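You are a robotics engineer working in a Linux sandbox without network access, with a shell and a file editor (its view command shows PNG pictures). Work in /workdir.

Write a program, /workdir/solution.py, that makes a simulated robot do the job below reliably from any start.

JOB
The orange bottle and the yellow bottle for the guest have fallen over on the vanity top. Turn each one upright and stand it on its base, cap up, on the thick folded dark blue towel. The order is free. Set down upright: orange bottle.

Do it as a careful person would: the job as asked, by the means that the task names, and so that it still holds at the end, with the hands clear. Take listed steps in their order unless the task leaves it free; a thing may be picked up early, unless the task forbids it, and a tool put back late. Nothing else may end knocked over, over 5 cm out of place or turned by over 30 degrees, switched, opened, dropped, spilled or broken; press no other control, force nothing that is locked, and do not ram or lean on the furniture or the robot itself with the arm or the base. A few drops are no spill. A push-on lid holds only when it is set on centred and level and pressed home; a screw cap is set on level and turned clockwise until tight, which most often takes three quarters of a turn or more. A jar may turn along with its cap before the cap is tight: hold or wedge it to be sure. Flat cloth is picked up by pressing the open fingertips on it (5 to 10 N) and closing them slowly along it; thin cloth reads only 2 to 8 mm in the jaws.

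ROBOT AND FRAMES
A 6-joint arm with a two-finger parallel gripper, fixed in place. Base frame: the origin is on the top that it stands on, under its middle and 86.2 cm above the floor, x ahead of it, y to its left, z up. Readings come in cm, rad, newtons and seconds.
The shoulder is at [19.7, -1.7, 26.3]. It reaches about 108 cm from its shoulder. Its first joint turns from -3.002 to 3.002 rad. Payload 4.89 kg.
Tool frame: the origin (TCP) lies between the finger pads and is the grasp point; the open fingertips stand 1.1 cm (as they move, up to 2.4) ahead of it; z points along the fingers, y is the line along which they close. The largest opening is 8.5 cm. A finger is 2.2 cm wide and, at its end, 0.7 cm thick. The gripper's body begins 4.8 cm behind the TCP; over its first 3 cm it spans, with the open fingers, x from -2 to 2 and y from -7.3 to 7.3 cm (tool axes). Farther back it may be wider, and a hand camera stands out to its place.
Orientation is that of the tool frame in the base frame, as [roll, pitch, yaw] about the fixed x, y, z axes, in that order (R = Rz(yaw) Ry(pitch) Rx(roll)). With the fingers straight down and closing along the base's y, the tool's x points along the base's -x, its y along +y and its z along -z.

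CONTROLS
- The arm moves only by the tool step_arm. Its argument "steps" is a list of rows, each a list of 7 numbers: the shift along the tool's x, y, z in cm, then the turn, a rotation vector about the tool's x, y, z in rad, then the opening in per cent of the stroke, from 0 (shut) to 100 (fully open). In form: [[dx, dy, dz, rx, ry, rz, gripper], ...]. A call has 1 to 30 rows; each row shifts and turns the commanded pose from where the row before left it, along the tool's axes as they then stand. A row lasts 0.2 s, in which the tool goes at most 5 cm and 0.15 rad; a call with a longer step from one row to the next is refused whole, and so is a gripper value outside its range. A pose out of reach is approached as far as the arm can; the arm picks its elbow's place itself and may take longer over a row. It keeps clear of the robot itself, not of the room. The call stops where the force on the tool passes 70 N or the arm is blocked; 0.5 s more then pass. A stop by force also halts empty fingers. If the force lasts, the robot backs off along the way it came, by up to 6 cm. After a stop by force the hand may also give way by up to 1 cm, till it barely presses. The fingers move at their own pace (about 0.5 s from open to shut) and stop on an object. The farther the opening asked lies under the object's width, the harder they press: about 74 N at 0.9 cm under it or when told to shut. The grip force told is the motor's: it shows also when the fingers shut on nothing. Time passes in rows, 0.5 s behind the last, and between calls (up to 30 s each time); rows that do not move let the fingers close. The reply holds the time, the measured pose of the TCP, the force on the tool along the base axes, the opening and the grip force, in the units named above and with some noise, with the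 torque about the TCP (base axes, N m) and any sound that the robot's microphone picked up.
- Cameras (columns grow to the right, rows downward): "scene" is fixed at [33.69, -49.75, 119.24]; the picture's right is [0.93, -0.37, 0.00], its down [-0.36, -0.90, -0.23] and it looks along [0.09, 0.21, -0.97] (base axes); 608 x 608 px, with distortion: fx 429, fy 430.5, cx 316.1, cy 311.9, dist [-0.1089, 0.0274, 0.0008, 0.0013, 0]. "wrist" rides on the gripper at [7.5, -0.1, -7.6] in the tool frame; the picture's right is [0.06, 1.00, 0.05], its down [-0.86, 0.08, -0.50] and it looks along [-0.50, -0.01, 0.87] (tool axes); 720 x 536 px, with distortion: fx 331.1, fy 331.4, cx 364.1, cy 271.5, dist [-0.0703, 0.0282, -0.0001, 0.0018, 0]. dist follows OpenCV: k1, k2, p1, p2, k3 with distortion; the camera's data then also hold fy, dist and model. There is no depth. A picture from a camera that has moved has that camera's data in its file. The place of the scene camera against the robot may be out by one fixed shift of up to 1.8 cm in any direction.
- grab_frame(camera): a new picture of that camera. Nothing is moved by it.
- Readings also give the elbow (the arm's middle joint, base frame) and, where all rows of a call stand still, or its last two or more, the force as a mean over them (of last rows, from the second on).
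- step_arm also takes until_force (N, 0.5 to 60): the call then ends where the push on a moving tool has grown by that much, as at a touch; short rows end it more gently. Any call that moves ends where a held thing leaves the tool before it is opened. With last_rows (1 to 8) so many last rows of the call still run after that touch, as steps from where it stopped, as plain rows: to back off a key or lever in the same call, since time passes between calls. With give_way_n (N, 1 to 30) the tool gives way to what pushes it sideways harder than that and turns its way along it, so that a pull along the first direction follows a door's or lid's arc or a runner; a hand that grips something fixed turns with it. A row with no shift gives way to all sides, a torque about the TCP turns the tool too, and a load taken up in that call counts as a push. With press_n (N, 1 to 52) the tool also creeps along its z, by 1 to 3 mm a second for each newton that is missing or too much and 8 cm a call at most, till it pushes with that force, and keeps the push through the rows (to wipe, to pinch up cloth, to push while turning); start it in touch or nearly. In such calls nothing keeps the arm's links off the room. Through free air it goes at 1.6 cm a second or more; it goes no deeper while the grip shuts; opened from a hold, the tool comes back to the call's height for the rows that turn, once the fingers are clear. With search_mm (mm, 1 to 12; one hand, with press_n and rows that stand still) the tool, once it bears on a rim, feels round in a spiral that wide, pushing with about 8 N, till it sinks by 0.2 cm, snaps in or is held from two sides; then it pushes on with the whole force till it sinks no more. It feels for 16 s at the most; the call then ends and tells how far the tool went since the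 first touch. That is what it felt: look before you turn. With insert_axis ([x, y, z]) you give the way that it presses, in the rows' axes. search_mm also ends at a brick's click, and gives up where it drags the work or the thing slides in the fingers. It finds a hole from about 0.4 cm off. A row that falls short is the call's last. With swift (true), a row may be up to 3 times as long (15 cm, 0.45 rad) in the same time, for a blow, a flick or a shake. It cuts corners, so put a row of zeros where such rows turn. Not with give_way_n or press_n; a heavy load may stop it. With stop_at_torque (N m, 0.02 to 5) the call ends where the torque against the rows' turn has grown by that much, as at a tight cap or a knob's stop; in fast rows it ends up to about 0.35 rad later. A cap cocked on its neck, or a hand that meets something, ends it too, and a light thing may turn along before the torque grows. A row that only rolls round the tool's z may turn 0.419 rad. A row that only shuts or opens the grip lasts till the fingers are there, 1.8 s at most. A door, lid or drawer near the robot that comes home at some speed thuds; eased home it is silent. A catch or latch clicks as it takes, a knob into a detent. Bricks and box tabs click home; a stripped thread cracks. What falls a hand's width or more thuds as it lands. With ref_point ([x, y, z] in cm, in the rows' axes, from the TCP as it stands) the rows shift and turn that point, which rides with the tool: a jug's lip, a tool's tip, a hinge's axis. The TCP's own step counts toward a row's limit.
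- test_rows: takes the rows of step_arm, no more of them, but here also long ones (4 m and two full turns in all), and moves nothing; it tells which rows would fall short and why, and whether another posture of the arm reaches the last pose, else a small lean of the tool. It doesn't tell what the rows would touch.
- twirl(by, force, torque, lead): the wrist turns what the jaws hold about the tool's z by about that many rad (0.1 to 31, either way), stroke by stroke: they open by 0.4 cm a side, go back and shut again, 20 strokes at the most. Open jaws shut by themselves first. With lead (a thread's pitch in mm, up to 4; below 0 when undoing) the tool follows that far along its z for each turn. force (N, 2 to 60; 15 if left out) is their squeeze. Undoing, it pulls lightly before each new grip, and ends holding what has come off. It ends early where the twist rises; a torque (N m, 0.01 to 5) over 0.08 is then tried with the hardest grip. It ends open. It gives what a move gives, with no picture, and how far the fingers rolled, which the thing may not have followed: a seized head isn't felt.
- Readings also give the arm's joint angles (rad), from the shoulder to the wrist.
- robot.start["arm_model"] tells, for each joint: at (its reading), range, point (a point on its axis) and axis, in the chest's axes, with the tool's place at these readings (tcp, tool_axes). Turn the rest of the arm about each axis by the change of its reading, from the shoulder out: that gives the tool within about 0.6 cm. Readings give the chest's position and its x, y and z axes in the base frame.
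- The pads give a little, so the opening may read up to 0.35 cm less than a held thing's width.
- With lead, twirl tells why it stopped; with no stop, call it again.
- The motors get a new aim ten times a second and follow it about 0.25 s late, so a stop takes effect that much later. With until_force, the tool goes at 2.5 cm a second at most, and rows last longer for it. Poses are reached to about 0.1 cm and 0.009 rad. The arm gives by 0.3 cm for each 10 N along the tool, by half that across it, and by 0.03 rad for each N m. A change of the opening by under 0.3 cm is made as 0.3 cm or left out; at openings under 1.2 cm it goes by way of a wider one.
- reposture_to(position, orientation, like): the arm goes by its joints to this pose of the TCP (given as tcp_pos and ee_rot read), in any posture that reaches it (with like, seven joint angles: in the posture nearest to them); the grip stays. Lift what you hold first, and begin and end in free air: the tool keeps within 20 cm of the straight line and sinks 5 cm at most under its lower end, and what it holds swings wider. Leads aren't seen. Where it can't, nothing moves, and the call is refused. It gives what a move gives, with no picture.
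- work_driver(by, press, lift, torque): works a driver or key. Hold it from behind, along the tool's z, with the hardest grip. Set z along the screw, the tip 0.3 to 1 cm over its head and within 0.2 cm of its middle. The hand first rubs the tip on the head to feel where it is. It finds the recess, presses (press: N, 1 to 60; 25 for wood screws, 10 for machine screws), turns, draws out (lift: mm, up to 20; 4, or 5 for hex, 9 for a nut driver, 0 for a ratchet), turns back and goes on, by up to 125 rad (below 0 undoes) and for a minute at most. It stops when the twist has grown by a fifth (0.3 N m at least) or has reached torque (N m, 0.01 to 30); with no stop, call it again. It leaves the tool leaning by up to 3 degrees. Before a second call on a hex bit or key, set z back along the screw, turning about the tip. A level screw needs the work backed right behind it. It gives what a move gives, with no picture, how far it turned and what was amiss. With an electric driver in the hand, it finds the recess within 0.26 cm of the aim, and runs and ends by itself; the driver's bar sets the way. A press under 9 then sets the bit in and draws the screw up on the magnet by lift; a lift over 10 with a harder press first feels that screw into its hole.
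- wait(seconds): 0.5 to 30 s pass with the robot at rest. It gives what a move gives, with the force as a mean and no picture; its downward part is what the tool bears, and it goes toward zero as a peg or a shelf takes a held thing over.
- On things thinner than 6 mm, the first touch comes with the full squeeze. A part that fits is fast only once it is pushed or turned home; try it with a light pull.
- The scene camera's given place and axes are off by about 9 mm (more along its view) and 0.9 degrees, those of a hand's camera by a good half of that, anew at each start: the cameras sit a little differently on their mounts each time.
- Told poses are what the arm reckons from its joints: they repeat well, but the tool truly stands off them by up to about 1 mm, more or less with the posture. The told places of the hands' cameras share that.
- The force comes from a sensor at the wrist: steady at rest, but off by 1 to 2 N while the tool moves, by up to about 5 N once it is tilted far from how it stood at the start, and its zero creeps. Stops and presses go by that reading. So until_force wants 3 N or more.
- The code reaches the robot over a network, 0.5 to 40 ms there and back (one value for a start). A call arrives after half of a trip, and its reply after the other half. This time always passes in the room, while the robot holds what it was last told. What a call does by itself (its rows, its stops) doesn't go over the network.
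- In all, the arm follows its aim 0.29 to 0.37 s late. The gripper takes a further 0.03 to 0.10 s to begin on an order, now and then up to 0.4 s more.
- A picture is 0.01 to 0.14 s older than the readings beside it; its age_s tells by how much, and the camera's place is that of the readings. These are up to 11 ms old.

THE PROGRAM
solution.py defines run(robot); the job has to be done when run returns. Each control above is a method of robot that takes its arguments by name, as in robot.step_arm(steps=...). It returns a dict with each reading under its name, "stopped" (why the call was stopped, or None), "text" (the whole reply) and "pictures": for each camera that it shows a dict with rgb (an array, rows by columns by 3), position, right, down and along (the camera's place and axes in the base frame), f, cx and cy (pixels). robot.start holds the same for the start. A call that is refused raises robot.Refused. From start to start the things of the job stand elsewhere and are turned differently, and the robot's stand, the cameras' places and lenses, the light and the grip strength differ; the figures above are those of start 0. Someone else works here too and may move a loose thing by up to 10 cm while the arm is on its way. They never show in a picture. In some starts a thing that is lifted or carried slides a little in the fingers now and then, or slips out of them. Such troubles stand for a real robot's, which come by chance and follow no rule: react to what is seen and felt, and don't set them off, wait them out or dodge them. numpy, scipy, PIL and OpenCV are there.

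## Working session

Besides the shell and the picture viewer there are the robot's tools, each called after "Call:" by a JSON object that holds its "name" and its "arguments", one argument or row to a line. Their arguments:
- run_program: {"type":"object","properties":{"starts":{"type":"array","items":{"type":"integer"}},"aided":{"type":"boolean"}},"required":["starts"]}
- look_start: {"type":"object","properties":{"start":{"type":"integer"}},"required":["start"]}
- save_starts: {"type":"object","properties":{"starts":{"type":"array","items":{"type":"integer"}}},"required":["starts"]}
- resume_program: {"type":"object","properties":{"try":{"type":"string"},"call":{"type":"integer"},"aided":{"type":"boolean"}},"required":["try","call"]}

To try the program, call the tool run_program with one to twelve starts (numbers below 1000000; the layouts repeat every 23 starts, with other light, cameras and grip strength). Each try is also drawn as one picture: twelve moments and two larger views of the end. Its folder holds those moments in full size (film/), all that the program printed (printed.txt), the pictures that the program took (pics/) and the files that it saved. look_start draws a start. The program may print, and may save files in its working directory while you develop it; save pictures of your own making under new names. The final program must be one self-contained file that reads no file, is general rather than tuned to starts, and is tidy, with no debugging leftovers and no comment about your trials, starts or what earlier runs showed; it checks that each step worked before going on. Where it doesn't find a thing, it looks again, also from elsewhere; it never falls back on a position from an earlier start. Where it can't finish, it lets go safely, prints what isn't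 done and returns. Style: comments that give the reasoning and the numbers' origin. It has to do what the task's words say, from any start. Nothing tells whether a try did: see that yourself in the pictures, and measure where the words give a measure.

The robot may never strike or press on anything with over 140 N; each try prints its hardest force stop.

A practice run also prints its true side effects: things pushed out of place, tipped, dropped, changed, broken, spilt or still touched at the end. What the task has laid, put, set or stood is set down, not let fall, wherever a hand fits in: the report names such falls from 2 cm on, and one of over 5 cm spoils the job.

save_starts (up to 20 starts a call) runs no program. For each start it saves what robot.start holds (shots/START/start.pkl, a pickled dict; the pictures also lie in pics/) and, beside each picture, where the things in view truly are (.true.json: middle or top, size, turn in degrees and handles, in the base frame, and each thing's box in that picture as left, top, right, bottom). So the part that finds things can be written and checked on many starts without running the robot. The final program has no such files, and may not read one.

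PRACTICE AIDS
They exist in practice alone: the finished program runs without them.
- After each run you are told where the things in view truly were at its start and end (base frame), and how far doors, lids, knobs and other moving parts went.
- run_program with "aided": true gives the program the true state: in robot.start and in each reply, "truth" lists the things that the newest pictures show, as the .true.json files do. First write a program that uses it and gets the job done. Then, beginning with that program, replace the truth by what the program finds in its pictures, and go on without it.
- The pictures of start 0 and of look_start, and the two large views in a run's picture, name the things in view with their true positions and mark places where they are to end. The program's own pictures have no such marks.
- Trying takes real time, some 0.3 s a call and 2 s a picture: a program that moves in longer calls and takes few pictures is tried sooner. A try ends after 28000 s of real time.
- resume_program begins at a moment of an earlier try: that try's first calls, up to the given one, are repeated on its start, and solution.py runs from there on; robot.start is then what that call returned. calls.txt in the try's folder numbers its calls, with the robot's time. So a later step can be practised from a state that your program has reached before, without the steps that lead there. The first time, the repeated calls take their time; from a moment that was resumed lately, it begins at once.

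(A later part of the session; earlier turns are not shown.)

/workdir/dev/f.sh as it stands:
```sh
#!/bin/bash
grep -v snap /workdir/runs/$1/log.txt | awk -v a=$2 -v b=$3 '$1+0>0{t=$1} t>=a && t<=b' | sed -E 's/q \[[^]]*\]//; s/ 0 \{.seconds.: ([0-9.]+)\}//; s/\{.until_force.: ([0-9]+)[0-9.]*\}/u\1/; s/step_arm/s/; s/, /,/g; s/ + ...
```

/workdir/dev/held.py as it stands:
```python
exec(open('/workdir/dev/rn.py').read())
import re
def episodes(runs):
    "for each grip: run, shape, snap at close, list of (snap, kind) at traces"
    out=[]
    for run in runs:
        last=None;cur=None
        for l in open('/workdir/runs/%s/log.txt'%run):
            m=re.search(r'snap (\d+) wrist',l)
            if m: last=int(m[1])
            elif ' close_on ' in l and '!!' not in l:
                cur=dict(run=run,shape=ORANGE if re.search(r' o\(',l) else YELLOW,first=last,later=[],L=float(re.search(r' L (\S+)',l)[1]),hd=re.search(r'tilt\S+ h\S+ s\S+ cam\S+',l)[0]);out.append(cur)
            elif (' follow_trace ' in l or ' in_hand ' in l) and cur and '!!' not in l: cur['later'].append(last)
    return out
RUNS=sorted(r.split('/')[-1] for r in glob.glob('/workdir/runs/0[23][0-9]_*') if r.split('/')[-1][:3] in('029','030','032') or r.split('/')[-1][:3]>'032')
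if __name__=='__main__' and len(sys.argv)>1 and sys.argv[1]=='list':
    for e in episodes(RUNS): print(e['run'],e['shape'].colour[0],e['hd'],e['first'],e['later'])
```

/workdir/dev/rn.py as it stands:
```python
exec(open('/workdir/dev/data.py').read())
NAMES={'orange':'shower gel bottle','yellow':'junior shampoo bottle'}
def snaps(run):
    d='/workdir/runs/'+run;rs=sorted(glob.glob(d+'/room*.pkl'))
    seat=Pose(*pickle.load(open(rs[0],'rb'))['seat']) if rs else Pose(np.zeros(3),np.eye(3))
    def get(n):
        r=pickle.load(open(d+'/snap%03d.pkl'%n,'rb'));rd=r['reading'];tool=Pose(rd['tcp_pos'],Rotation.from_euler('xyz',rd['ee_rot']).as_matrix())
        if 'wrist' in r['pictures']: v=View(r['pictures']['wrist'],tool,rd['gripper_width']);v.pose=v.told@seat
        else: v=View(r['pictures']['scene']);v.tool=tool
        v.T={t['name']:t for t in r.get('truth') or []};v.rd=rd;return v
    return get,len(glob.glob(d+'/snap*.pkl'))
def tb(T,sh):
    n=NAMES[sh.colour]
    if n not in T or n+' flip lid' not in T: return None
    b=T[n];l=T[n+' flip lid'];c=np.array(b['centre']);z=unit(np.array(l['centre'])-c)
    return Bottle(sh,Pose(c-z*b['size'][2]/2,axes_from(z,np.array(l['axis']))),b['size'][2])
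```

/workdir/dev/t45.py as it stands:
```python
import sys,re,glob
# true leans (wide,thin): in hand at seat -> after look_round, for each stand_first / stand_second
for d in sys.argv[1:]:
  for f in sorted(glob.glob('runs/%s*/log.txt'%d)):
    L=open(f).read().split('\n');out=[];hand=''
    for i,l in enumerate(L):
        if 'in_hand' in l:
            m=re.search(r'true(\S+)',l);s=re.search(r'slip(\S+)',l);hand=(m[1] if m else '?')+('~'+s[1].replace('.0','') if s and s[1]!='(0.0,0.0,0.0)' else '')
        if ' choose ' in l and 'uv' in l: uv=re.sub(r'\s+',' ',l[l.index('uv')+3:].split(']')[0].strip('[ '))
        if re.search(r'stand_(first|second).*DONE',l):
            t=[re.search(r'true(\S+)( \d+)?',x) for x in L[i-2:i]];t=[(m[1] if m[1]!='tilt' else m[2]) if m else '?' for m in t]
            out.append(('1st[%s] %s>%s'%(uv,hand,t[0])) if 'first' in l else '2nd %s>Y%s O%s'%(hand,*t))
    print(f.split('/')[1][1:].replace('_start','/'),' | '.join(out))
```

Call:
{"name": "run_program", "arguments": {
  "starts": [16,17,18,19,20,21,22,2],
  "aided": true
}}

```text
start 16: the program ran to its end; ended at 322 s after 197 calls; force stops 0; side effects: none; picture: runs/037_start16/film.png
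truly, at the start (base frame, cm): shower gel bottle middle [72.1, 8.5, 3.0], turned -87.0 degrees; folded hand towel middle [37.3, 0.8, 1.9]; junior shampoo bottle middle [110.0, 19.9, 18.7], turned 177.0 degrees; shower gel bottle flip lid middle [61.6, 8.5, 3.0], turned to 0.0 degrees (shut 0.0, open 150.0)
truly, at the end (base frame, cm): shower gel bottle middle [37.9, -2.5, 12.1], turned 125.0 degrees; folded hand towel middle [37.2, 0.9, 1.4]; junior shampoo bottle middle [34.6, 3.1, 13.2], turned 30.0 degrees; junior shampoo bottle flip lid middle [34.7, 2.0, 24.7], turned to -0.0 degrees (shut 0.0, open 150.0); shower gel bottle flip lid middle [37.7, -2.5, 22.6], turned to -0.0 degrees (shut 0.0, open 150.0); measuring jug middle [18.2, 27.5, 6.9], turned 50.0 degrees; spray bottle trigger middle [18.5, 46.9, 22.9], turned to -0.0 degrees (shut 0.0, open 20.0); face cloth middle [50.5, 30.6, -0.4], its own corners [[66.1, 44.4, 0.5], [36.6, 46.3, -0.3], [35.5, 16.4, -0.4], [65.1, 16.0, -0.3]], 100% lying open
truly, parts that move: shower gel bottle flip lid turns from 0 (shut) to 150 (open) degrees: 0 at the start, 0 to 0 on the way, -0 at the end; junior shampoo bottle flip lid turns from 0 (shut) to 150 (open) degrees: -0 at the start, -0 to -0 on the way, -0 at the end; right mirror door turns from 0 (shut) to 105 (open) degrees: 0 at the start, 0 to 0 on the way, 0 at the end; hair dryer switch slides from 0 (shut) to 19 (open) mm: -0 at the start, -0 to -0 on the way, -0 at the end; toothbrush button slides from 0 (shut) to 2 (open) mm: -0 at the start, -0 to -0 on the way, -0 at the end; spray bottle trigger turns from 0 (shut) to 20 (open) degrees: -0 at the start, -0 to -0 on the way, -0 at the end; top left vanity drawer slides from 0 (shut) to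 646 (open) mm: 0 at the start, 0 to 0 on the way, 0 at the end

start 17: the program ran to its end; ended at 278 s after 172 calls; force stops 0; side effects: none; picture: runs/037_start17/film.png
truly, at the start (base frame, cm): shower gel bottle middle [60.9, 17.8, 2.6], turned 95.0 degrees; folded hand towel middle [40.6, -1.1, 1.9]; junior shampoo bottle middle [90.8, 33.7, 16.2], turned -174.0 degrees; cream cleanser flip lid middle [75.9, 2.0, 19.9], turned to -0.0 degrees (shut 0.0, open 150.0)
truly, at the end (base frame, cm): shower gel bottle middle [42.6, -2.0, 10.7], turned 156.0 degrees; folded hand towel middle [40.6, -1.1, 1.6]; junior shampoo bottle middle [37.4, 0.8, 11.5], turned -114.0 degrees; junior shampoo bottle flip lid middle [36.9, 0.8, 20.8], turned to -0.0 degrees (shut 0.0, open 150.0); shower gel bottle flip lid middle [42.3, -1.7, 19.2], turned to -0.0 degrees (shut 0.0, open 150.0); face cloth middle [35.2, 35.0, -0.2], its own corners [[47.2, 49.9, 0.8], [20.4, 47.4, -0.1], [23.4, 20.0, -0.2], [50.5, 23.8, -0.1]], 100% lying open; measuring jug middle [9.4, 28.4, 6.5], turned 47.0 degrees; cream cleanser flip lid middle [75.9, 2.0, 19.9], turned to -0.0 degrees (shut 0.0, open 150.0)
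truly, parts that move: cream cleanser flip lid turns from 0 (shut) to 150 (open) degrees: -0 at the start, -0 to -0 on the way, -0 at the end; junior shampoo bottle flip lid turns from 0 (shut) to 150 (open) degrees: -0 at the start, -0 to -0 on the way, -0 at the end; right mirror door turns from 0 (shut) to 105 (open) degrees: 0 at the start, 0 to 0 on the way, 0 at the end; hair dryer switch slides from 0 (shut) to 17 (open) mm: -0 at the start, -0 to -0 on the way, -0 at the end; shower gel bottle flip lid turns from 0 (shut) to 150 (open) degrees: 0 at the start, 0 to 0 on the way, -0 at the end; toothbrush button slides from 0 (shut) to 1 (open) mm: -0 at the start, -0 to -0 on the way, -0 at the end

start 18: the program ran to its end; ended at 283 s after 179 calls; force stops 0; side effects: none; picture: runs/037_start18/film.png
truly, at the start (base frame, cm): shower gel bottle middle [50.2, 13.0, 1.8], turned -98.0 degrees; folded hand towel middle [38.1, -1.9, 2.1]; junior shampoo bottle middle [89.6, 18.0, 18.0], turned 176.0 degrees; right mirror door middle [58.1, 46.3, 67.4], turned to 0.0 degrees (shut 0.0, open 105.0); shower gel bottle flip lid middle [40.8, 14.4, 1.8], turned to 0.0 degrees (shut 0.0, open 150.0); left mirror door middle [18.5, 49.2, 67.4], turned to 0.0 degrees (shut 0.0, open 105.0); face cloth middle [30.7, 30.2, -0.2], its own corners [[45.9, 44.2, -0.2], [17.2, 46.2, 0.0], [15.3, 16.4, -0.2], [44.8, 15.2, -0.1]], 100% lying open
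truly, at the end (base frame, cm): shower gel bottle middle [41.1, -1.8, 11.2], turned 3.0 degrees; folded hand towel middle [38.0, -2.0, 1.7]; junior shampoo bottle middle [34.9, -1.1, 12.0], turned -88.0 degrees; junior shampoo bottle flip lid middle [35.3, -0.1, 22.4], turned to -0.0 degrees (shut 0.0, open 150.0); shower gel bottle flip lid middle [40.5, -1.7, 20.7], turned to -0.0 degrees (shut 0.0, open 150.0)
truly, parts that move: right mirror door turns from 0 (shut) to 105 (open) degrees: 0 at the start, 0 to 0 on the way, 0 at the end; shower gel bottle flip lid turns from 0 (shut) to 150 (open) degrees: 0 at the start, 0 to 0 on the way, -0 at the end; left mirror door turns from 0 (shut) to 105 (open) degrees: 0 at the start, 0 to 0 on the way, 0 at the end; junior shampoo bottle flip lid turns from 0 (shut) to 150 (open) degrees: -0 at the start, -0 to -0 on the way, -0 at the end; hair dryer switch slides from 0 (shut) to 19 (open) mm: -0 at the start, -0 to -0 on the way, -0 at the end; toothbrush button slides from 0 (shut) to 2 (open) mm: -0 at the start, -0 to -0 on the way, -0 at the end

start 19: the program ran to its end; ended at 270 s after 173 calls; force stops 0; side effects: none; picture: runs/037_start19/film.png
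truly, at the start (base frame, cm): shower gel bottle middle [6.7, -59.2, 1.5], turned -10.0 degrees; folded hand towel middle [5.9, -30.0, 1.9]; junior shampoo bottle middle [21.1, -100.6, 17.9], turned 86.0 degrees; bath salts lid middle [56.6, -44.3, 7.6], turned 57.0 degrees; face cloth middle [32.9, -42.5, -0.3], its own corners [[46.8, -58.1, -0.2], [48.7, -29.2, -0.2], [19.4, -27.4, -0.3], [18.2, -56.5, -0.2]], 100% lying open; wide-tooth comb middle [46.3, -63.8, -0.2], turned 88.0 degrees; bath salts jar middle [56.6, -44.3, 3.7], turned 57.0 degrees; toilet roll middle [35.7, -82.5, 4.3], turned -156.0 degrees; right mirror door middle [49.0, -69.5, 66.3], turned to 0.0 degrees (shut 0.0, open 105.0); teaspoon middle [59.7, -60.1, 0.1], turned 69.0 degrees; shower gel bottle flip lid middle [8.3, -49.6, 1.6], turned to 0.0 degrees (shut 0.0, open 150.0); lid middle [60.9, -29.3, 4.3], turned -44.0 degrees; left mirror door middle [51.7, -30.5, 66.3], turned to 0.0 degrees (shut 0.0, open 105.0); tissue middle [50.9, -84.2, 2.9], its own corners [[56.1, -93.8, 2.3], [56.0, -74.6, 2.3], [52.2, -74.6, 6.3], [52.3, -93.8, 6.3]], 55% lying open
truly, at the end (base frame, cm): shower gel bottle middle [5.7, -33.6, 11.2], turned 84.0 degrees; folded hand towel middle [5.9, -30.0, 1.5]; junior shampoo bottle middle [6.9, -27.6, 12.0], turned -6.0 degrees; junior shampoo bottle flip lid middle [7.5, -28.2, 22.7], turned to -0.0 degrees (shut 0.0, open 150.0); shower gel bottle flip lid middle [6.2, -33.1, 20.8], turned to -0.0 degrees (shut 0.0, open 150.0); measuring jug middle [27.7, -16.2, 6.8], turned -125.0 degrees; spray bottle trigger middle [49.7, -11.5, 22.6], turned to -0.0 degrees (shut 0.0, open 20.0); face cloth middle [32.9, -42.5, -0.3], its own corners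 [[46.8, -58.1, -0.2], [48.7, -29.2, -0.2], [19.4, -27.4, -0.3], [18.2, -56.5, -0.2]], 100% lying open
truly, parts that move: right mirror door turns from 0 (shut) to 105 (open) degrees: 0 at the start, 0 to 0 on the way, 0 at the end; shower gel bottle flip lid turns from 0 (shut) to 150 (open) degrees: 0 at the start, 0 to 0 on the way, -0 at the end; left mirror door turns from 0 (shut) to 105 (open) degrees: 0 at the start, 0 to 0 on the way, 0 at the end; junior shampoo bottle flip lid turns from 0 (shut) to 150 (open) degrees: -0 at the start, -0 to -0 on the way, -0 at the end; hair dryer switch slides from 0 (shut) to 19 (open) mm: -0 at the start, -0 to -0 on the way, -0 at the end; toothbrush button slides from 0 (shut) to 2 (open) mm: -0 at the start, -0 to -0 on the way, -0 at the end; spray bottle trigger turns from 0 (shut) to 20 (open) degrees: -0 at the start, -0 to -0 on the way, -0 at the end

start 20: the program ran to its end; ended at 362 s after 249 calls; force stops 0; side effects: none; picture: runs/037_start20/film.png
truly, at the start (base frame, cm): shower gel bottle middle [60.2, -39.2, 3.1], turned 55.0 degrees; folded hand towel middle [26.9, -20.3, 2.3]; junior shampoo bottle middle [94.7, -53.2, 17.4], turned 138.0 degrees; spray bottle trigger middle [44.1, 22.2, 22.3], turned to -0.0 degrees (shut 0.0, open 20.0); left mirror door middle [59.7, 12.2, 64.7], turned to 0.0 degrees (shut 0.0, open 105.0); measuring jug middle [36.7, 3.9, 7.1], turned 10.0 degrees; soap pump middle [73.3, -22.3, 18.0], slid to -0.0 (shut 0.0, open 1.3); spray bottle middle [47.3, 23.9, 13.3], turned 28.0 degrees; lid middle [59.9, 15.1, 4.6], turned -46.0 degrees; bath salts lid middle [73.3, 8.9, 7.8], turned 130.0 degrees; face cloth middle [57.6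, -9.2, 0.1], its own corners [[77.1, -7.8, 0.0], [56.9, 10.7, 0.2], [37.9, -10.5, 0.1], [59.4, -28.9, 0.3]], 100% lying open; body butter jar middle [59.9, 15.1, 2.3], turned -46.0 degrees; bath salts jar middle [73.3, 8.9, 4.1], turned 130.0 degrees
truly, at the end (base frame, cm): shower gel bottle middle [58.4, -40.0, 8.4], turned 115.0 degrees; folded hand towel middle [26.9, -20.2, 2.1]; junior shampoo bottle middle [27.2, -18.0, 11.9], turned -30.0 degrees; lid middle [73.6, -67.1, 14.2], turned 117.0 degrees; shower gel bottle flip lid middle [57.1, -40.6, 19.0], turned to 62.5 degrees (shut 0.0, open 150.0); hair spray can middle [73.6, -67.1, 7.5], turned 117.0 degrees; scrubbing brush middle [74.2, -48.7, 4.0], turned -121.0 degrees
truly, parts that move: spray bottle trigger turns from 0 (shut) to 20 (open) degrees: -0 at the start, -0 to -0 on the way, -0 at the end; left mirror door turns from 0 (shut) to 105 (open) degrees: 0 at the start, 0 to 0 on the way, 0 at the end; soap pump slides from 0 (shut) to 13 (open) mm: -0 at the start, -0 to -0 on the way, -0 at the end; junior shampoo bottle flip lid turns from 0 (shut) to 150 (open) degrees: -0 at the start, -0 to -0 on the way, -0 at the end; right mirror door turns from 0 (shut) to 105 (open) degrees: 0 at the start, 0 to 0 on the way, 0 at the end; shower gel bottle flip lid turns from 0 (shut) to 150 (open) degrees: 0 at the start, 0 to 62.5 on the way, 62.5 at the end; hair dryer switch slides from 0 (shut) to 18 (open) mm: -0 at the start, -0 to -0 on the way, -0 at the end; toothbrush button slides from 0 (shut) to 2 (open) mm: -0 at the start, -0 to -0 on the way, -0 at the end
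Not done: the orange bottle was not seen to stand on the towel (no way was found to move the orange bottle).

start 21: the program ran to its end; ended at 418 s after 274 calls; force stops 0; side effects: spare shampoo tipped; spare shampoo on the floor; picture: runs/037_start21/film.png
truly, at the start (base frame, cm): shower gel bottle middle [55.6, 13.2, 2.0], turned 86.0 degrees; folded hand towel middle [39.0, 3.2, 2.3]; junior shampoo bottle middle [100.2, 35.1, 19.6], turned -174.0 degrees; shower gel bottle flip lid middle [44.9, 13.9, 2.0], turned to 0.0 degrees (shut 0.0, open 150.0)
truly, at the end (base frame, cm): shower gel bottle middle [43.1, 1.7, 12.6], turned 175.0 degrees; folded hand towel middle [38.9, 3.2, 1.8]; junior shampoo bottle middle [53.1, -64.9, -90.7], turned -161.0 degrees; shower gel bottle flip lid middle [43.0, 2.7, 23.3], turned to -0.0 degrees (shut 0.0, open 150.0); spray bottle trigger middle [3.2, 49.1, 23.9], turned to -0.0 degrees (shut 0.0, open 20.0); measuring jug middle [10.5, 34.1, 7.4], turned -26.0 degrees; left mirror door middle [22.5, 54.5, 69.6], turned to 0.0 degrees (shut 0.0, open 105.0)
truly, parts that move: shower gel bottle flip lid turns from 0 (shut) to 150 (open) degrees: 0 at the start, 0 to 0.2 on the way, -0 at the end; junior shampoo bottle flip lid turns from 0 (shut) to 150 (open) degrees: -0 at the start, -0 to -0 on the way, -0 at the end; hair dryer switch slides from 0 (shut) to 19 (open) mm: -0 at the start, -0 to -0 on the way, -0 at the end; toothbrush button slides from 0 (shut) to 2 (open) mm: -0 at the start, -0 to -0 on the way, -0 at the end; right mirror door turns from 0 (shut) to 105 (open) degrees: 0 at the start, 0 to 0 on the way, 0 at the end; spray bottle trigger turns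 from 0 (shut) to 20 (open) degrees: -0 at the start, -0 to -0 on the way, -0 at the end; left mirror door turns from 0 (shut) to 105 (open) degrees: 0 at the start, 0 to 0 on the way, 0 at the end
Not done: the yellow bottle was not seen to stand on the towel (no way was found to move the yellow bottle).

start 22: the program ran to its end; ended at 279 s after 176 calls; force stops 0; side effects: none; picture: runs/037_start22/film.png
truly, at the start (base frame, cm): shower gel bottle middle [52.4, 13.2, 2.0], turned -146.0 degrees; folded hand towel middle [39.1, -0.3, 2.1]; junior shampoo bottle middle [95.2, 18.1, 18.3], turned 175.0 degrees
truly, at the end (base frame, cm): shower gel bottle middle [41.5, 0.0, 11.7], turned -1.0 degrees; folded hand towel middle [39.1, -0.3, 1.7]; junior shampoo bottle middle [35.6, 0.2, 12.6], turned -90.0 degrees; junior shampoo bottle flip lid middle [35.9, -0.1, 23.5], turned to -0.0 degrees (shut 0.0, open 150.0); shower gel bottle flip lid middle [41.6, -0.3, 21.5], turned to -0.0 degrees (shut 0.0, open 150.0); face cloth middle [36.5, 31.1, -0.1], its own corners [[52.0, 44.8, -0.3], [23.4, 47.3, 0.0], [21.0, 17.6, -0.2], [50.4, 16.2, 0.0]], 100% lying open
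truly, parts that move: junior shampoo bottle flip lid turns from 0 (shut) to 150 (open) degrees: -0 at the start, -0 to -0 on the way, -0 at the end; hair dryer switch slides from 0 (shut) to 19 (open) mm: -0 at the start, -0 to -0 on the way, -0 at the end; shower gel bottle flip lid turns from 0 (shut) to 150 (open) degrees: 0 at the start, 0 to 0.1 on the way, -0 at the end; toothbrush button slides from 0 (shut) to 2 (open) mm: -0 at the start, -0 to -0 on the way, -0 at the end

start 2: the program ran to its end; ended at 593 s after 357 calls; force stops 0; side effects: face cloth was pushed out of place; picture: runs/037_start2/film.png
truly, at the start (base frame, cm): shower gel bottle middle [58.0, 18.3, 1.7], turned -68.0 degrees; folded hand towel middle [38.9, 0.6, 1.9]; junior shampoo bottle middle [100.4, 35.1, 18.7], turned -174.0 degrees; bath salts lid middle [29.4, 59.0, 7.9], turned 143.0 degrees; left mirror door middle [22.6, 53.3, 69.2], turned to 0.0 degrees (shut 0.0, open 105.0); spray bottle middle [4.3, 51.6, 13.8], turned 76.0 degrees; measuring jug middle [8.1, 29.8, 7.1], turned 60.0 degrees; lid middle [15.9, 58.7, 4.4], turned 4.0 degrees; bath salts jar middle [29.4, 59.0, 3.8], turned 143.0 degrees; face cloth middle [38.4, 36.4, -0.4], its own corners [[51.7, 53.6, -0.4], [21.9, 50.1, -0.3], [25.4, 19.6, -0.4], [55.6, 23.8, -0.3]], 100% lying open; body butter jar middle [15.9, 58.7, 1.9], turned 4.0 degrees
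truly, at the end (base frame, cm): shower gel bottle middle [38.6, 5.0, 11.8], turned 65.0 degrees; folded hand towel middle [38.8, 0.6, 1.5]; junior shampoo bottle middle [37.6, -1.2, 12.8], turned -11.0 degrees; junior shampoo bottle flip lid middle [37.2, 0.6, 24.0], turned to -0.0 degrees (shut 0.0, open 150.0); shower gel bottle flip lid middle [37.3, 5.9, 21.9], turned to -0.0 degrees (shut 0.0, open 150.0)
truly, parts that move: left mirror door turns from 0 (shut) to 105 (open) degrees: 0 at the start, 0 to 0 on the way, 0 at the end; shower gel bottle flip lid turns from 0 (shut) to 150 (open) degrees: 0 at the start, 0 to 0.1 on the way, -0 at the end; junior shampoo bottle flip lid turns from 0 (shut) to 150 (open) degrees: -0 at the start, -0 to -0 on the way, -0 at the end; cream cleanser flip lid turns from 0 (shut) to 150 (open) degrees: -0 at the start, -0 to -0 on the way, -0 at the end; right mirror door turns from 0 (shut) to 105 (open) degrees: 0 at the start, 0 to 0 on the way, 0 at the end; hair dryer switch slides from 0 (shut) to 19 (open) mm: -0 at the start, -0 to -0 on the way, -0 at the end; toothbrush button slides from 0 (shut) to 2 (open) mm: -0 at the start, -0 to -0 on the way, -0 at the end
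Not done: the orange bottle was not seen to stand on the towel (it or the towel was not found).
```

```bash
cd /workdir; python dev/t45.py 037; python dev/ew.py 037_start20 037_start21 037_start2
```

```text
37/16 1st[3.54 1.22] (-3.6,5.6)~(2.5,0.5,0)>(0.3,6.6) | 2nd (0.2,-0.7)~(6,-0.5,0)>Y(2.2,5.0) O(-0.6,-0.9)
37/17 1st[3.06 0.55] (-2.7,-4.6)>(-2.6,-4.6) | 2nd (-0.3,0.6)>Y(-1.3,2.8) O(-2.7,1.0)
37/18 1st[-3.26 1.16] (-0.0,-4.9)>(-0.1,-4.9) | 2nd (0.6,-0.6)>Y(5.4,-2.4) O(3.6,-0.7)
37/19 1st[3.51 -0.12] (-0.5,4.8)>(-1.2,6.3) | 2nd (-0.1,0.6)>Y(-3.5,2.9) O(-3.3,2.6)
37/2 1st[-3.58 0.87] (-0.0,-4.8)>(1.8,-6.3) | 2nd (2.0,-2.3)~(4.5,0.5,0)>Y(3.6,-8.6) O?
37/20 1st[3.23 0.72] (-0.1,5.9)~(2.5,0.5,0)>(1.1,7.2)
37/21 1st[3.62 1.27] (-3.3,-5.2)~(0,0.5,0)>(-4.6,-7.1) | 2nd (-0.6,0.4)~(5.5,0,0)>Y? O(-1.0,5.3)
37/22 1st[-3.53 0.52] (-1.0,-5.2)~(0.5,0.5,0)>(-1.0,-5.2) | 2nd (-3.5,-0.0)~(0,1,0)>Y(-1.5,-1.6) O(-0.7,1.7)
== 037_start20 
 37.0 0.05 tilt20.0 h0.420 s0.40 cam+1 w 3.66 uv [ 9. -39.]  91 [#44s w3.8 O1] (1.1,0.6) (0.5,0.3) stand_on_top OK 
 96.6 1.55 tilt40.0 h0.670 s0.00 cam-1 w 4.24 uv [3.23 0.72]  (0.0,0.8)~(2.5,0.5,0) [#77s w4.2 Y4] (-0.6,5.6)~(2.5,0.5,0) (0.2,5.4)~(2.5,0.5,0) (-0.1,5.9)~(2.5,0.5,0) [#94s w4.6 Y7] LOOK stand_first OK 
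 196.0 0.06 tilt10.0 h0.670 s-0.80 cam+1 w 3.81 uv [-3.53 0.08]  (-0.4,0.5)~(5,-1.5,0) LEFT !!219.0 'the orange bottle has slipped out of the fingers') LOOK None recover OK None !!315.8 o way was found to move the orange bottle') LOOK recover OK !!336.5 o way was found to move the orange bottle') LOOK recover OK !!349.3 o way was found to move the orange bottle') LOOK recover OK
== 037_start21 
 34.1 0.71 tilt10.0 h0.420 s0.00 cam+1 w 7.17 uv [-10.15 -17.7 ]  90 [#45s w7.2 O0] (0.0,0.0)~(-0.5,0,4) [#48s w7.2 O3] (-0.2,3.8)~(-0.5,0,4) [#57s w8.5 O0] stand_on_top OK 
 92.3 0.90 tilt20.0 h0.720 s0.00 cam-1 w 4.84 uv [3.62 1.27]  (0.9,-0.6) [#73s w5.0 Y4] (-0.4,-5.0) (-0.3,-5.5) [#81s w5.0 Y7] (-3.3,-5.2)~(0,0.5,0) LOOK stand_first OK 
 187.8 0.08 tilt10.0 h0.670 s-0.40 cam+1 w 4.52 uv [-4.22 0.14]  [#127s w4.4 O4] (4.2,0.2)~(5.5,0.5,0) [#130s w4.4 O0] (-0.3,1.0)~(5.5,0,0) (-0.6,0.4)~(5.5,0,0) [#138s w4.4 Y33] [#139w w4.4 Y86] (-0.6,0.4)~(5.5,0,0) [#147s w5.2 O3] LOOK None stand_second OK None !!373.3 o way was found to move the yellow bottle') LOOK recover OK !!391.7 o way was found to move the yellow bottle') LOOK recover OK !!405.0 o way was found to move the yellow bottle') LOOK recover OK
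== 037_start2 
 45.0 0.16 tilt10.0 h0.420 s0.40 cam+1 w 6.81 uv [ 8.12 -17.91]  89 LEFT !!88.9 'the orange bottle has slipped out of the fingers') LOOK recover OK 
 109.4 0.06 tilt20.0 h0.420 s0.00 cam+1 w 6.85 uv [ 19.22 -11.91]  88 LEFT !!135.9 'the orange bottle has slipped out of the fingers') LOOK recover OK 
 158.2 0.06 tilt20.0 h0.420 s0.00 cam+1 w 6.84 uv [ 24.05 -11.01]  89 [#100s w6.9 O3] (-0.0,3.5)~(0,-0.5,0) (0.7,3.9)~(0,-0.5,0) [#108s w7.4 O85] !!204.3 'the orange bottle is not where it was') LOOK recover OK 
 224.9 0.72 tilt20.0 h0.420 s0.40 cam+1 w 6.79 uv [ 15.07 -16.67]  89 [#139s w6.9 O0] (0.0,0.0) (-0.6,0.1) stand_on_top OK 
 273.2 1.81 tilt40.0 h0.670 s0.40 cam+1 w 4.81 uv [-3.58 0.87]  (-0.1,0.5) [#167s w4.9 Y3] (-0.2,-4.3) (-0.0,-4.8) (-0.0,-4.8) [#182s w5.5 Y7] LOOK stand_first OK 
 367.0 0.02 tilt5.0 h0.670 s-0.80 cam+1 w 4.32 uv [3.86 0.28]  (0.0,0.0)~(2,0.5,0) [#222s w4.3 O3] (0.9,-2.6)~(4.5,0.5,0) (0.8,-2.1)~(4.5,0.5,0) (2.0,-2.3)~(4.5,0.5,0) [#238s w4.9 O6] [#239s w4.9 Y10] [#243s w5.3 O9] LOOK None stand_second OK None None None
```

```bash
cd /workdir && dev/f.sh 037_start21 170 240 150
```

```text
 171.0 #106 s 3 [35.26,-4.65,21.27] F [-0.61,0.61,-0.9] w 8.53 0.00 s0 j9 
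 175.6 #107 s 19 [32.16,-13.93,34.68] F [-0.2,0.2,-0.8] w 8.53 0.00 s0 j9 
 176.6 #108 wait [32.16,-13.93,34.67] F [0.02,0.22,-0.66] w 8.53 0.00 s0 j9 
 179.4 #110 s 10 [52.59,-7.82,32.53] F [0.7,1.9,0.8] w 8.53 0.00 s0 j9 
 180.4 #111 wait [52.58,-7.81,32.54] F [0.84,1.86,0.87] w 8.53 0.00 s0 j9 
 183.4 #113 s 11 [50.25,16.56,32.65] F [1.1,0.3,2.4] w 8.53 0.00 s0 j9 
 184.4 #114 wait [50.25,16.55,32.65] F [1.08,0.31,2.49] w 8.53 0.00 s0 j9 
 186.8 #116 s 8 [35.16,16.07,36.49] F [0.6,-0.7,0.9] w 8.53 0.00 s0 j9 
 187.8 #117 wait [35.17,16.07,36.5] F [0.49,-0.5,0.75] w 8.53 0.10 s0 j9 
 187.8 look_round table -0.45 towel (39.0,3.2,5.1)(24.9,18.1) [38.9,3.2,2.0] 
 y(36,3,13) lean 9.2 L 22.4 | err(-0.1,0.0,0.1) ax(-0.2,-0.7) yaw2 true(-4.6,-7.1) L 22.6 
 o(57,12,10) lean 0.2 L 19.9 | err(0.1,0.2,-0.0) ax(-0.1,-0.1) yaw0 true(0.0,0.0) L 20.3
 187.8 stand_first (7s) DONE
 187.8 test None | every row is in reach
 187.8 choose cost 0.08 tilt10.0 h0.670 s-0.40 cam+1 w 4.52 uv [-4.22 0.14] yaw -164.51
 194.2 #120 s 19 [62.34,7.11,14.49] F [1.3,0.8,2.2] w 8.53 0.00 s0 j9 
 195.2 #121 wait [62.32,7.14,14.48] F [1.34,0.87,2.37] w 8.53 0.10 s0 j9 
 195.2 confirm o(56,12,10) lean 0.5 L 20.2 | err(0.2,-0.1,-0.1) ax(-0.2,-0.5) yaw2 true(0.0,0.0) L 20.3
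 199.8 #123 s 19 u7 [56.11,11.95,12.89] F [1.1,1.1,1.9] w 8.53 0.10 s0 j9 
 200.8 #124 wait [56.09,11.94,12.89] F [1.23,1.22,1.74] w 8.53 0.10 s0 j9 
 202.6 #125 s 3 [56.1,11.94,12.9] F [1.21,1.57,1.94] w 4.77 43.40 s0 j9 
 202.6 close_on (2s) tilt10.0 h0.661 s-0.48 cam+1 o(56,12,10) lean 0.1 L 20.2 | err(0.2,-0.0,-0.1) ax(0.0,-0.1) yaw2 true(0.0,0.0) L 20.3
 206.9 #127 s 7 [56.06,11.83,16.88] F [0.9,0.7,-1.3] w 4.41 42.50 s4 j9 
 207.9 #128 wait [56.06,11.83,16.87] F [0.93,0.81,-1.33] w 4.41 42.60 s4 j9 
 207.9 check_hold in_hand slip(5.5,0.5,0.0) tilt10.0 h0.933 s-0.98 cam+1 o(57,11,8) lean 0.1 L 20.2 | err(0.1,-0.1,-2.1) ax(-4.2,-0.3) yaw4 true(4.2,0
 211.4 #130 s 7 u15 [55.98,11.79,23.25] F [1.1,1.4,-2.3] w 4.41 43.70 s0 j9 
 217.1 #131 s 25 [45.67,0.42,30.4] F [1.7,1.4,-1.5] w 4.37 44.30 s0 j9 
 218.1 #132 wait [45.67,0.42,30.42] F [1.58,1.37,-1.49] w 4.37 43.90 s0 j9 
 218.1 check_hold in_hand slip(5.5,0.0,0.0) tilt10.0 h0.933 s-0.48 cam+1 o(46,0,22) lean 0.3 L 20.2 | err(0.3,0.0,0.3) ax(0.4,-0.8) yaw8 true(-0.3,1.0
 219.4 #134 s 2 u15 [44.5,0.59,30.41] F [1.9,1.1,-1.0] w 4.37 43.70 s1 j9 
 220.4 #135 wait [44.49,0.59,30.41] F [1.88,1.11,-1.03] w 4.37 44.50 s1 j9 
 220.4 check_hold in_hand slip(5.5,0.0,0.0) tilt10.0 h0.933 s-0.48 cam+1 o(45,0,22) lean 0.5 L 20.2 | err(0.3,0.0,0.3) ax(0.1,-0.4) yaw8 true(-0.6,0.4
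 221.5 #137 wait [44.49,0.59,30.41] F [1.92,1.16,-1.06] w 4.37 44.20 s1 j9 
 227.7 #138 s 30 u11 [42.32,1.21,21.26] F [2.7,1.0,6.5] w 4.37 43.60 s1 j33 stopped in row 28: the force on the tool changed by as much as was asked; 
 228.7 #139 wait [42.33,1.2,21.26] F [2.59,0.83,6.33] w 4.37 43.30 s1 j86 ('heard','thud,thud')
 228.7 check_hold in_hand slip(5.5,0.0,0.0) tilt10.0 h0.933 s-0.48 cam+1 o(43,1,13) lean 0.3 L 20.2 | err(0.2,0.1,0.2) ax(0.4,-0.5) yaw8 true(-0.6,0.4
 230.1 #141 s 3 [42.29,1.21,21.56] F [1.6,0.5,2.9] w 4.37 43.90 s0 j90 
 231.1 #142 wait [42.29,1.21,21.56] F [1.72,0.52,2.86] w 4.37 43.90 s0 j90 
 232.0 #143 s 1 [42.31,1.19,21.68] F [1.2,0.9,2.2] w 4.37 43.60 s0 j90 
 233.0 #144 wait [42.32,1.19,21.68] F [1.31,0.91,2.36] w 4.37 44.00 s0 j90 
 234.5 #145 s 3 [42.25,1.25,21.67] F [1.42,1.09,2.0] w 5.21 0.10 s1 j90 
```

```bash
cd /workdir && dev/f.sh 037_start2 48 90 150; echo ...; dev/f.sh 037_start2 112 136 150;  echo ...; dev/f.sh 037_start2 185 205 150
```

```text
 65.4 #35 s 13 [57.82,18.19,10.0] F [-0.8,-0.4,0.1] w 8.52 0.10 s89 j0 
 66.5 #36 wait [57.83,18.2,9.98] F [-0.69,-0.46,-0.15] w 8.52 0.00 s89 j0 
 66.5 confirm o(58,18,2) lean 89.5 L 19.0 | err(-0.1,-0.2,0.1) ax(0.4,-0.5) yaw0 true90 L 19.4
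 70.5 #38 s 16 u7 [59.38,18.74,2.38] F [-0.6,-0.3,0.2] w 8.52 0.00 s89 j0 
 71.5 #39 wait [59.38,18.73,2.39] F [-0.73,-0.24,0.15] w 8.52 0.10 s89 j0 
 73.0 #40 s 3 [59.38,18.73,2.38] F [-0.44,-0.21,0.49] w 6.92 75.00 s89 j0 
 73.0 close_on (5s) tilt11.4 h0.417 s0.52 cam+1 o(58,18,2) lean 89.5 L 19.0 | err(-0.0,-0.2,0.1) ax(-0.0,0.1) yaw1 true89 L 19.4
 79.9 #42 s 7 [59.35,18.77,6.18] F [-0.4,-0.1,-2.9] w 6.92 75.20 s89 j0 
 80.9 #43 wait [59.35,18.77,6.18] F [-0.58,-0.18,-2.76] w 6.92 75.60 s89 j0 
 80.9 check_hold in_hand slip(0.0,0.0,0.0) tilt11.4 h0.417 s0.52 cam+1 o(58,18,6) lean 89.5 L 19.0 | err(-0.0,-0.2,0.0) ax(0.2,0.1) yaw1 true89 L 19.4
 83.0 #45 s 4 u15 [59.33,18.57,9.26] F [-0.8,0.1,-2.8] w 6.92 75.60 s88 j0 
 87.9 #46 s 28 [60.54,8.04,23.01] F [-0.5,2.7,0.5] w 0.00 55.90 s89 j0 stopped in row 21: the held thing left the tool; the commanded pose is now the 
 88.9 #47 wait [60.53,8.04,23.01] F [-0.34,2.56,0.63] w 0.00 55.60 s88 j0 
 88.9 !! stand_on_top Trouble('the orange bottle has slipped out of the fingers')
...
 116.6 #63 s 14 [52.08,26.6,9.5] F [0.7,-0.7,-0.3] w 8.52 0.00 s88 j0 
 117.6 #64 wait [52.08,26.58,9.49] F [0.57,-0.76,-0.29] w 8.52 0.00 s88 j0 
 117.6 confirm o(53,26,2) lean 88.5 L 19.1 | err(-0.0,-0.1,-0.0) ax(0.3,0.1) yaw1 true88 L 19.4
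 121.7 #66 s 16 u7 [53.56,24.48,1.87] F [0.9,-0.2,-0.5] w 8.52 0.10 s88 j0 
 122.7 #67 wait [53.56,24.5,1.89] F [0.81,-0.14,-0.46] w 8.52 0.10 s88 j0 
 124.2 #68 s 3 [53.56,24.53,1.97] F [0.53,-0.32,0.98] w 6.92 76.20 s88 j0 
 124.2 close_on (5s) tilt20.7 h0.421 s0.05 cam+1 o(53,26,2) lean 88.5 L 19.1 | err(0.0,-0.2,-0.0) ax(0.4,0.1) yaw3 true88 L 19.4
 131.2 #70 s 7 [53.59,24.45,5.81] F [0.6,-0.4,-3.1] w 6.92 75.20 s88 j0 
 132.2 #71 wait [53.6,24.44,5.84] F [0.62,-0.38,-3.01] w 6.92 74.80 s88 j0 
 132.2 check_hold in_hand slip(0.0,0.0,0.0) tilt20.7 h0.421 s0.05 cam+1 o(53,26,6) lean 88.2 L 19.1 | err(-0.0,-0.1,0.0) ax(0.9,0.4) yaw3 true88 L 19.
 134.9 #73 s 26 [54.52,22.95,9.6] F [1.7,1.2,0.5] w 0.00 53.80 s88 j0 stopped in row 10: the held thing left the tool; the commanded pose is now the m
 135.9 #74 wait [54.53,22.97,9.59] F [1.61,1.05,0.17] w 0.00 53.90 s88 j0 
 135.9 !! stand_on_top Trouble('the orange bottle has slipped out of the fingers')
...
 186.0 #100 s 26 [55.67,25.02,16.53] F [3.4,1.9,-2.1] w 6.88 72.80 s3 j0 
 187.0 #101 wait [55.69,25.02,16.51] F [3.32,1.92,-2.17] w 6.88 72.70 s3 j0 
 187.0 check_hold in_hand slip(0.0,-0.5,0.0) tilt19.9 h0.425 s0.53 cam+1 o(55,25,18) lean 0.4 L 19.1 | err(0.0,0.2,-0.0) ax(-0.4,-3.6) yaw3 true(-0.0,
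 189.5 #103 s 5 u15 [52.32,23.97,13.88] F [3.1,2.1,-1.9] w 6.88 72.20 s3 j0 
 190.5 #104 wait [52.31,23.94,13.87] F [3.12,2.09,-1.87] w 6.88 72.20 s3 j0 
 190.5 check_hold in_hand slip(0.0,-0.5,0.0) tilt19.9 h0.425 s0.53 cam+1 o(52,24,15) lean 0.3 L 19.1 | err(0.0,0.2,-0.1) ax(-0.3,-3.9) yaw3 true(0.7,3
 193.3 #106 s 10 u5 [52.25,24.14,9.0] F [2.5,1.8,1.4] w 6.88 72.20 s3 j0 
 195.1 #107 s 30 u5 [52.29,24.05,8.72] F [2.9,1.3,4.2] w 6.88 72.20 s4 j0 stopped in row 6: the force on the tool changed by as much as was asked; the
 197.0 #108 s 3 [52.3,24.04,8.68] F [3.02,1.77,0.47] w 7.44 0.10 s85 j0 
 198.5 #109 s 3 [52.3,24.04,8.68] F [3.05,2.05,0.29] w 8.44 0.00 s89 j0 
 199.7 #110 s 3 [52.3,24.04,8.68] F [3.0,2.05,0.27] w 8.44 0.20 s89 j0 
 203.0 #111 s 13 [59.43,26.34,11.36] F [3.0,2.0,-0.2] w 8.44 0.00 s89 j0 
 204.3 #112 s 3 [59.42,26.34,11.36] F [2.9,2.03,-0.13] w 8.44 0.10 s89 j0 
 204.3 !! confirm Trouble('the orange bottle is not where it was')
 204.3 !! stand_on_top Trouble('the orange bottle is not where it was')
```

```bash
cd /workdir && cat dev/t27.py dev/t32.py; grep -n "snap" runs/037_start21/log.txt | awk '$2>200 && $2<232'; grep -n "snap" runs/037_start2/log.txt | awk '$2>60 && $2<206' | tr -s ' ' | tr '\n' ';'; ls runs/037_start2/film
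```

```text
exec(open('dev/rn.py').read())
ims=[]
for a in sys.argv[1:]:
  run,c,ns=a.split(':');get,n=snaps(run);sh=ORANGE if c=='o' else YELLOW
  for k in map(int,ns.split(',')):
    v=get(k);im=v.rgb[:,:,::-1].copy();b=tb(v.T,sh)
    im[~v.clear]//=2
    cv2.drawContours(im,cv2.findContours(v.colour(sh.colour),cv2.RETR_LIST,cv2.CHAIN_APPROX_NONE)[0],-1,(255,0,255),2)
    if b:
        for u in b.outline(v)[1]: cv2.circle(im,tuple(map(int,u)),4,(0,255,0),-1)
    cv2.putText(im,'%s %d'%(run,k),(10,40),0,1,(0,0,255),2);ims.append(im)
mont(ims,'tmp/a.png',4,400)
exec(open('/workdir/dev/held.py').read())
for a in sys.argv[1:]:
    run,ks=a.split(':');get,_=snaps(run)
    for k in map(int,ks.split(',')):
        v=get(k);o=tb(v.T,ORANGE);y=tb(v.T,YELLOW)
        P=v.tool.inverse().apply(o.points().reshape(-1,3));m=np.abs(P[:,0])<2
        print(run,k,'w',v.rd['gripper_width'],'F',v.rd['ft_force'],'zmin %.2f'%P[m,2].min(),'at x %.1f'%P[m][P[m,2].argmin(),0],'zmin(|x|<1) %.2f'%P[np.abs(P[:,0])<1,2].min(),'O lean %.1f'%(o.lean/DEG),'foot',o.pose.p,y and ('Y %.1f'%(y.lean/DEG),y.pose.p))
150: 202.6     snap 31 wrist
154: 207.9     snap 32 wrist
159: 218.1     snap 33 wrist
163: 220.4     snap 34 wrist
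168: 228.7     snap 35 wrist
41: 66.5 snap 12 wrist;46: 73.0 snap 13 wrist;50: 80.9 snap 14 wrist;60: 98.4 snap 15 wrist;63: 102.2 snap 16 wrist;66: 105.6 snap 17 wrist;69: 109.4 snap 18 wrist;78: 117.6 snap 19 wrist;83: 124.2 snap 20 wrist;87: 132.2 snap 21 wrist;96: 146.0 snap 22 wrist;99: 150.2 snap 23 wrist;102: 154.4 snap 24 wrist;105: 158.2 snap 25 wrist;114: 165.3 snap 26 wrist;119: 172.1 snap 27 wrist;123: 180.0 snap 28 wrist;127: 187.0 snap 29 wrist;131: 190.5 snap 30 wrist;140: 204.3 snap 31 wrist;00_0s.png
01_23s.png
02_61s.png
03_88s.png
04_117s.png
05_149s.png
06_190s.png
07_236s.png
08_305s.png
09_380s.png
10_473s.png
11_593s.png
```

```bash
cd /workdir && python dev/t27.py 037_start2:o:13,14,21,28,30,31 037_start21:y:34,35
```

```text
(no output)
```

View /workdir/tmp/a.png

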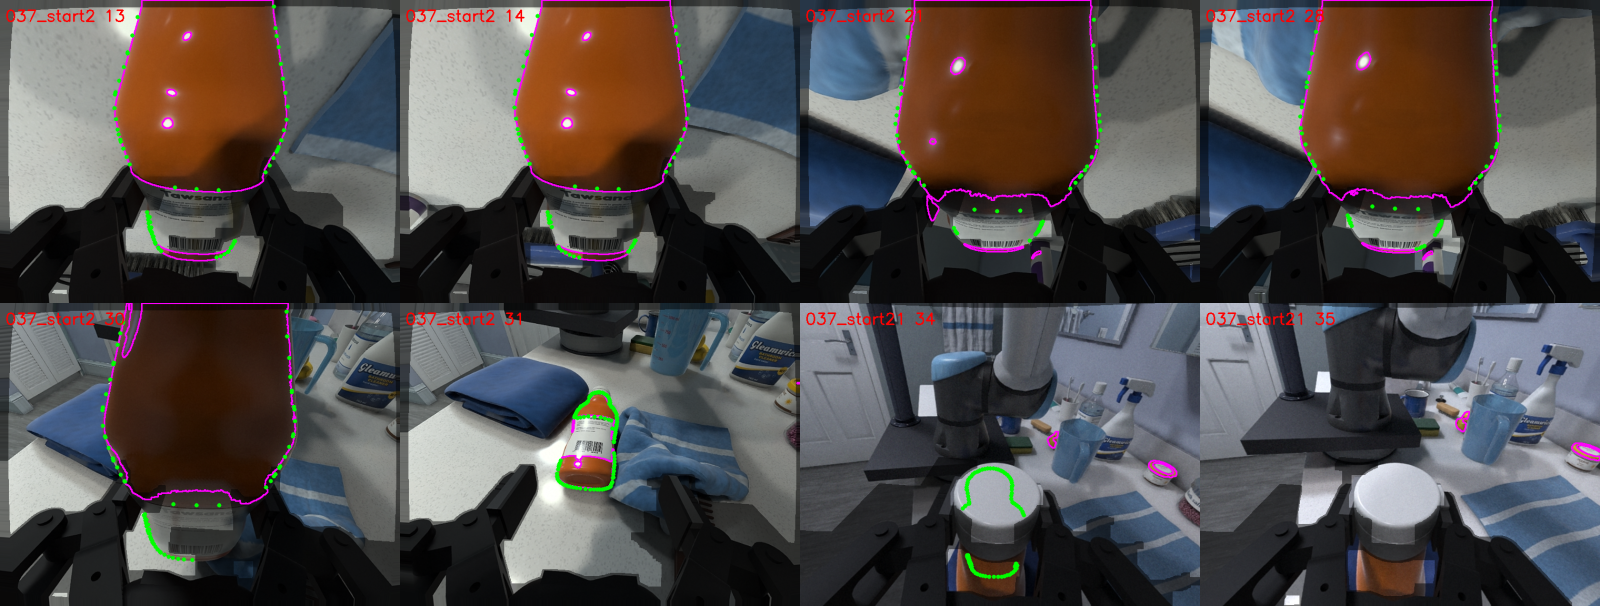

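```bash
cd /workdir && python dev/t27.py 037_start2:o:12,16,18,19,20,23,25,26
```

```text
(no output)
```

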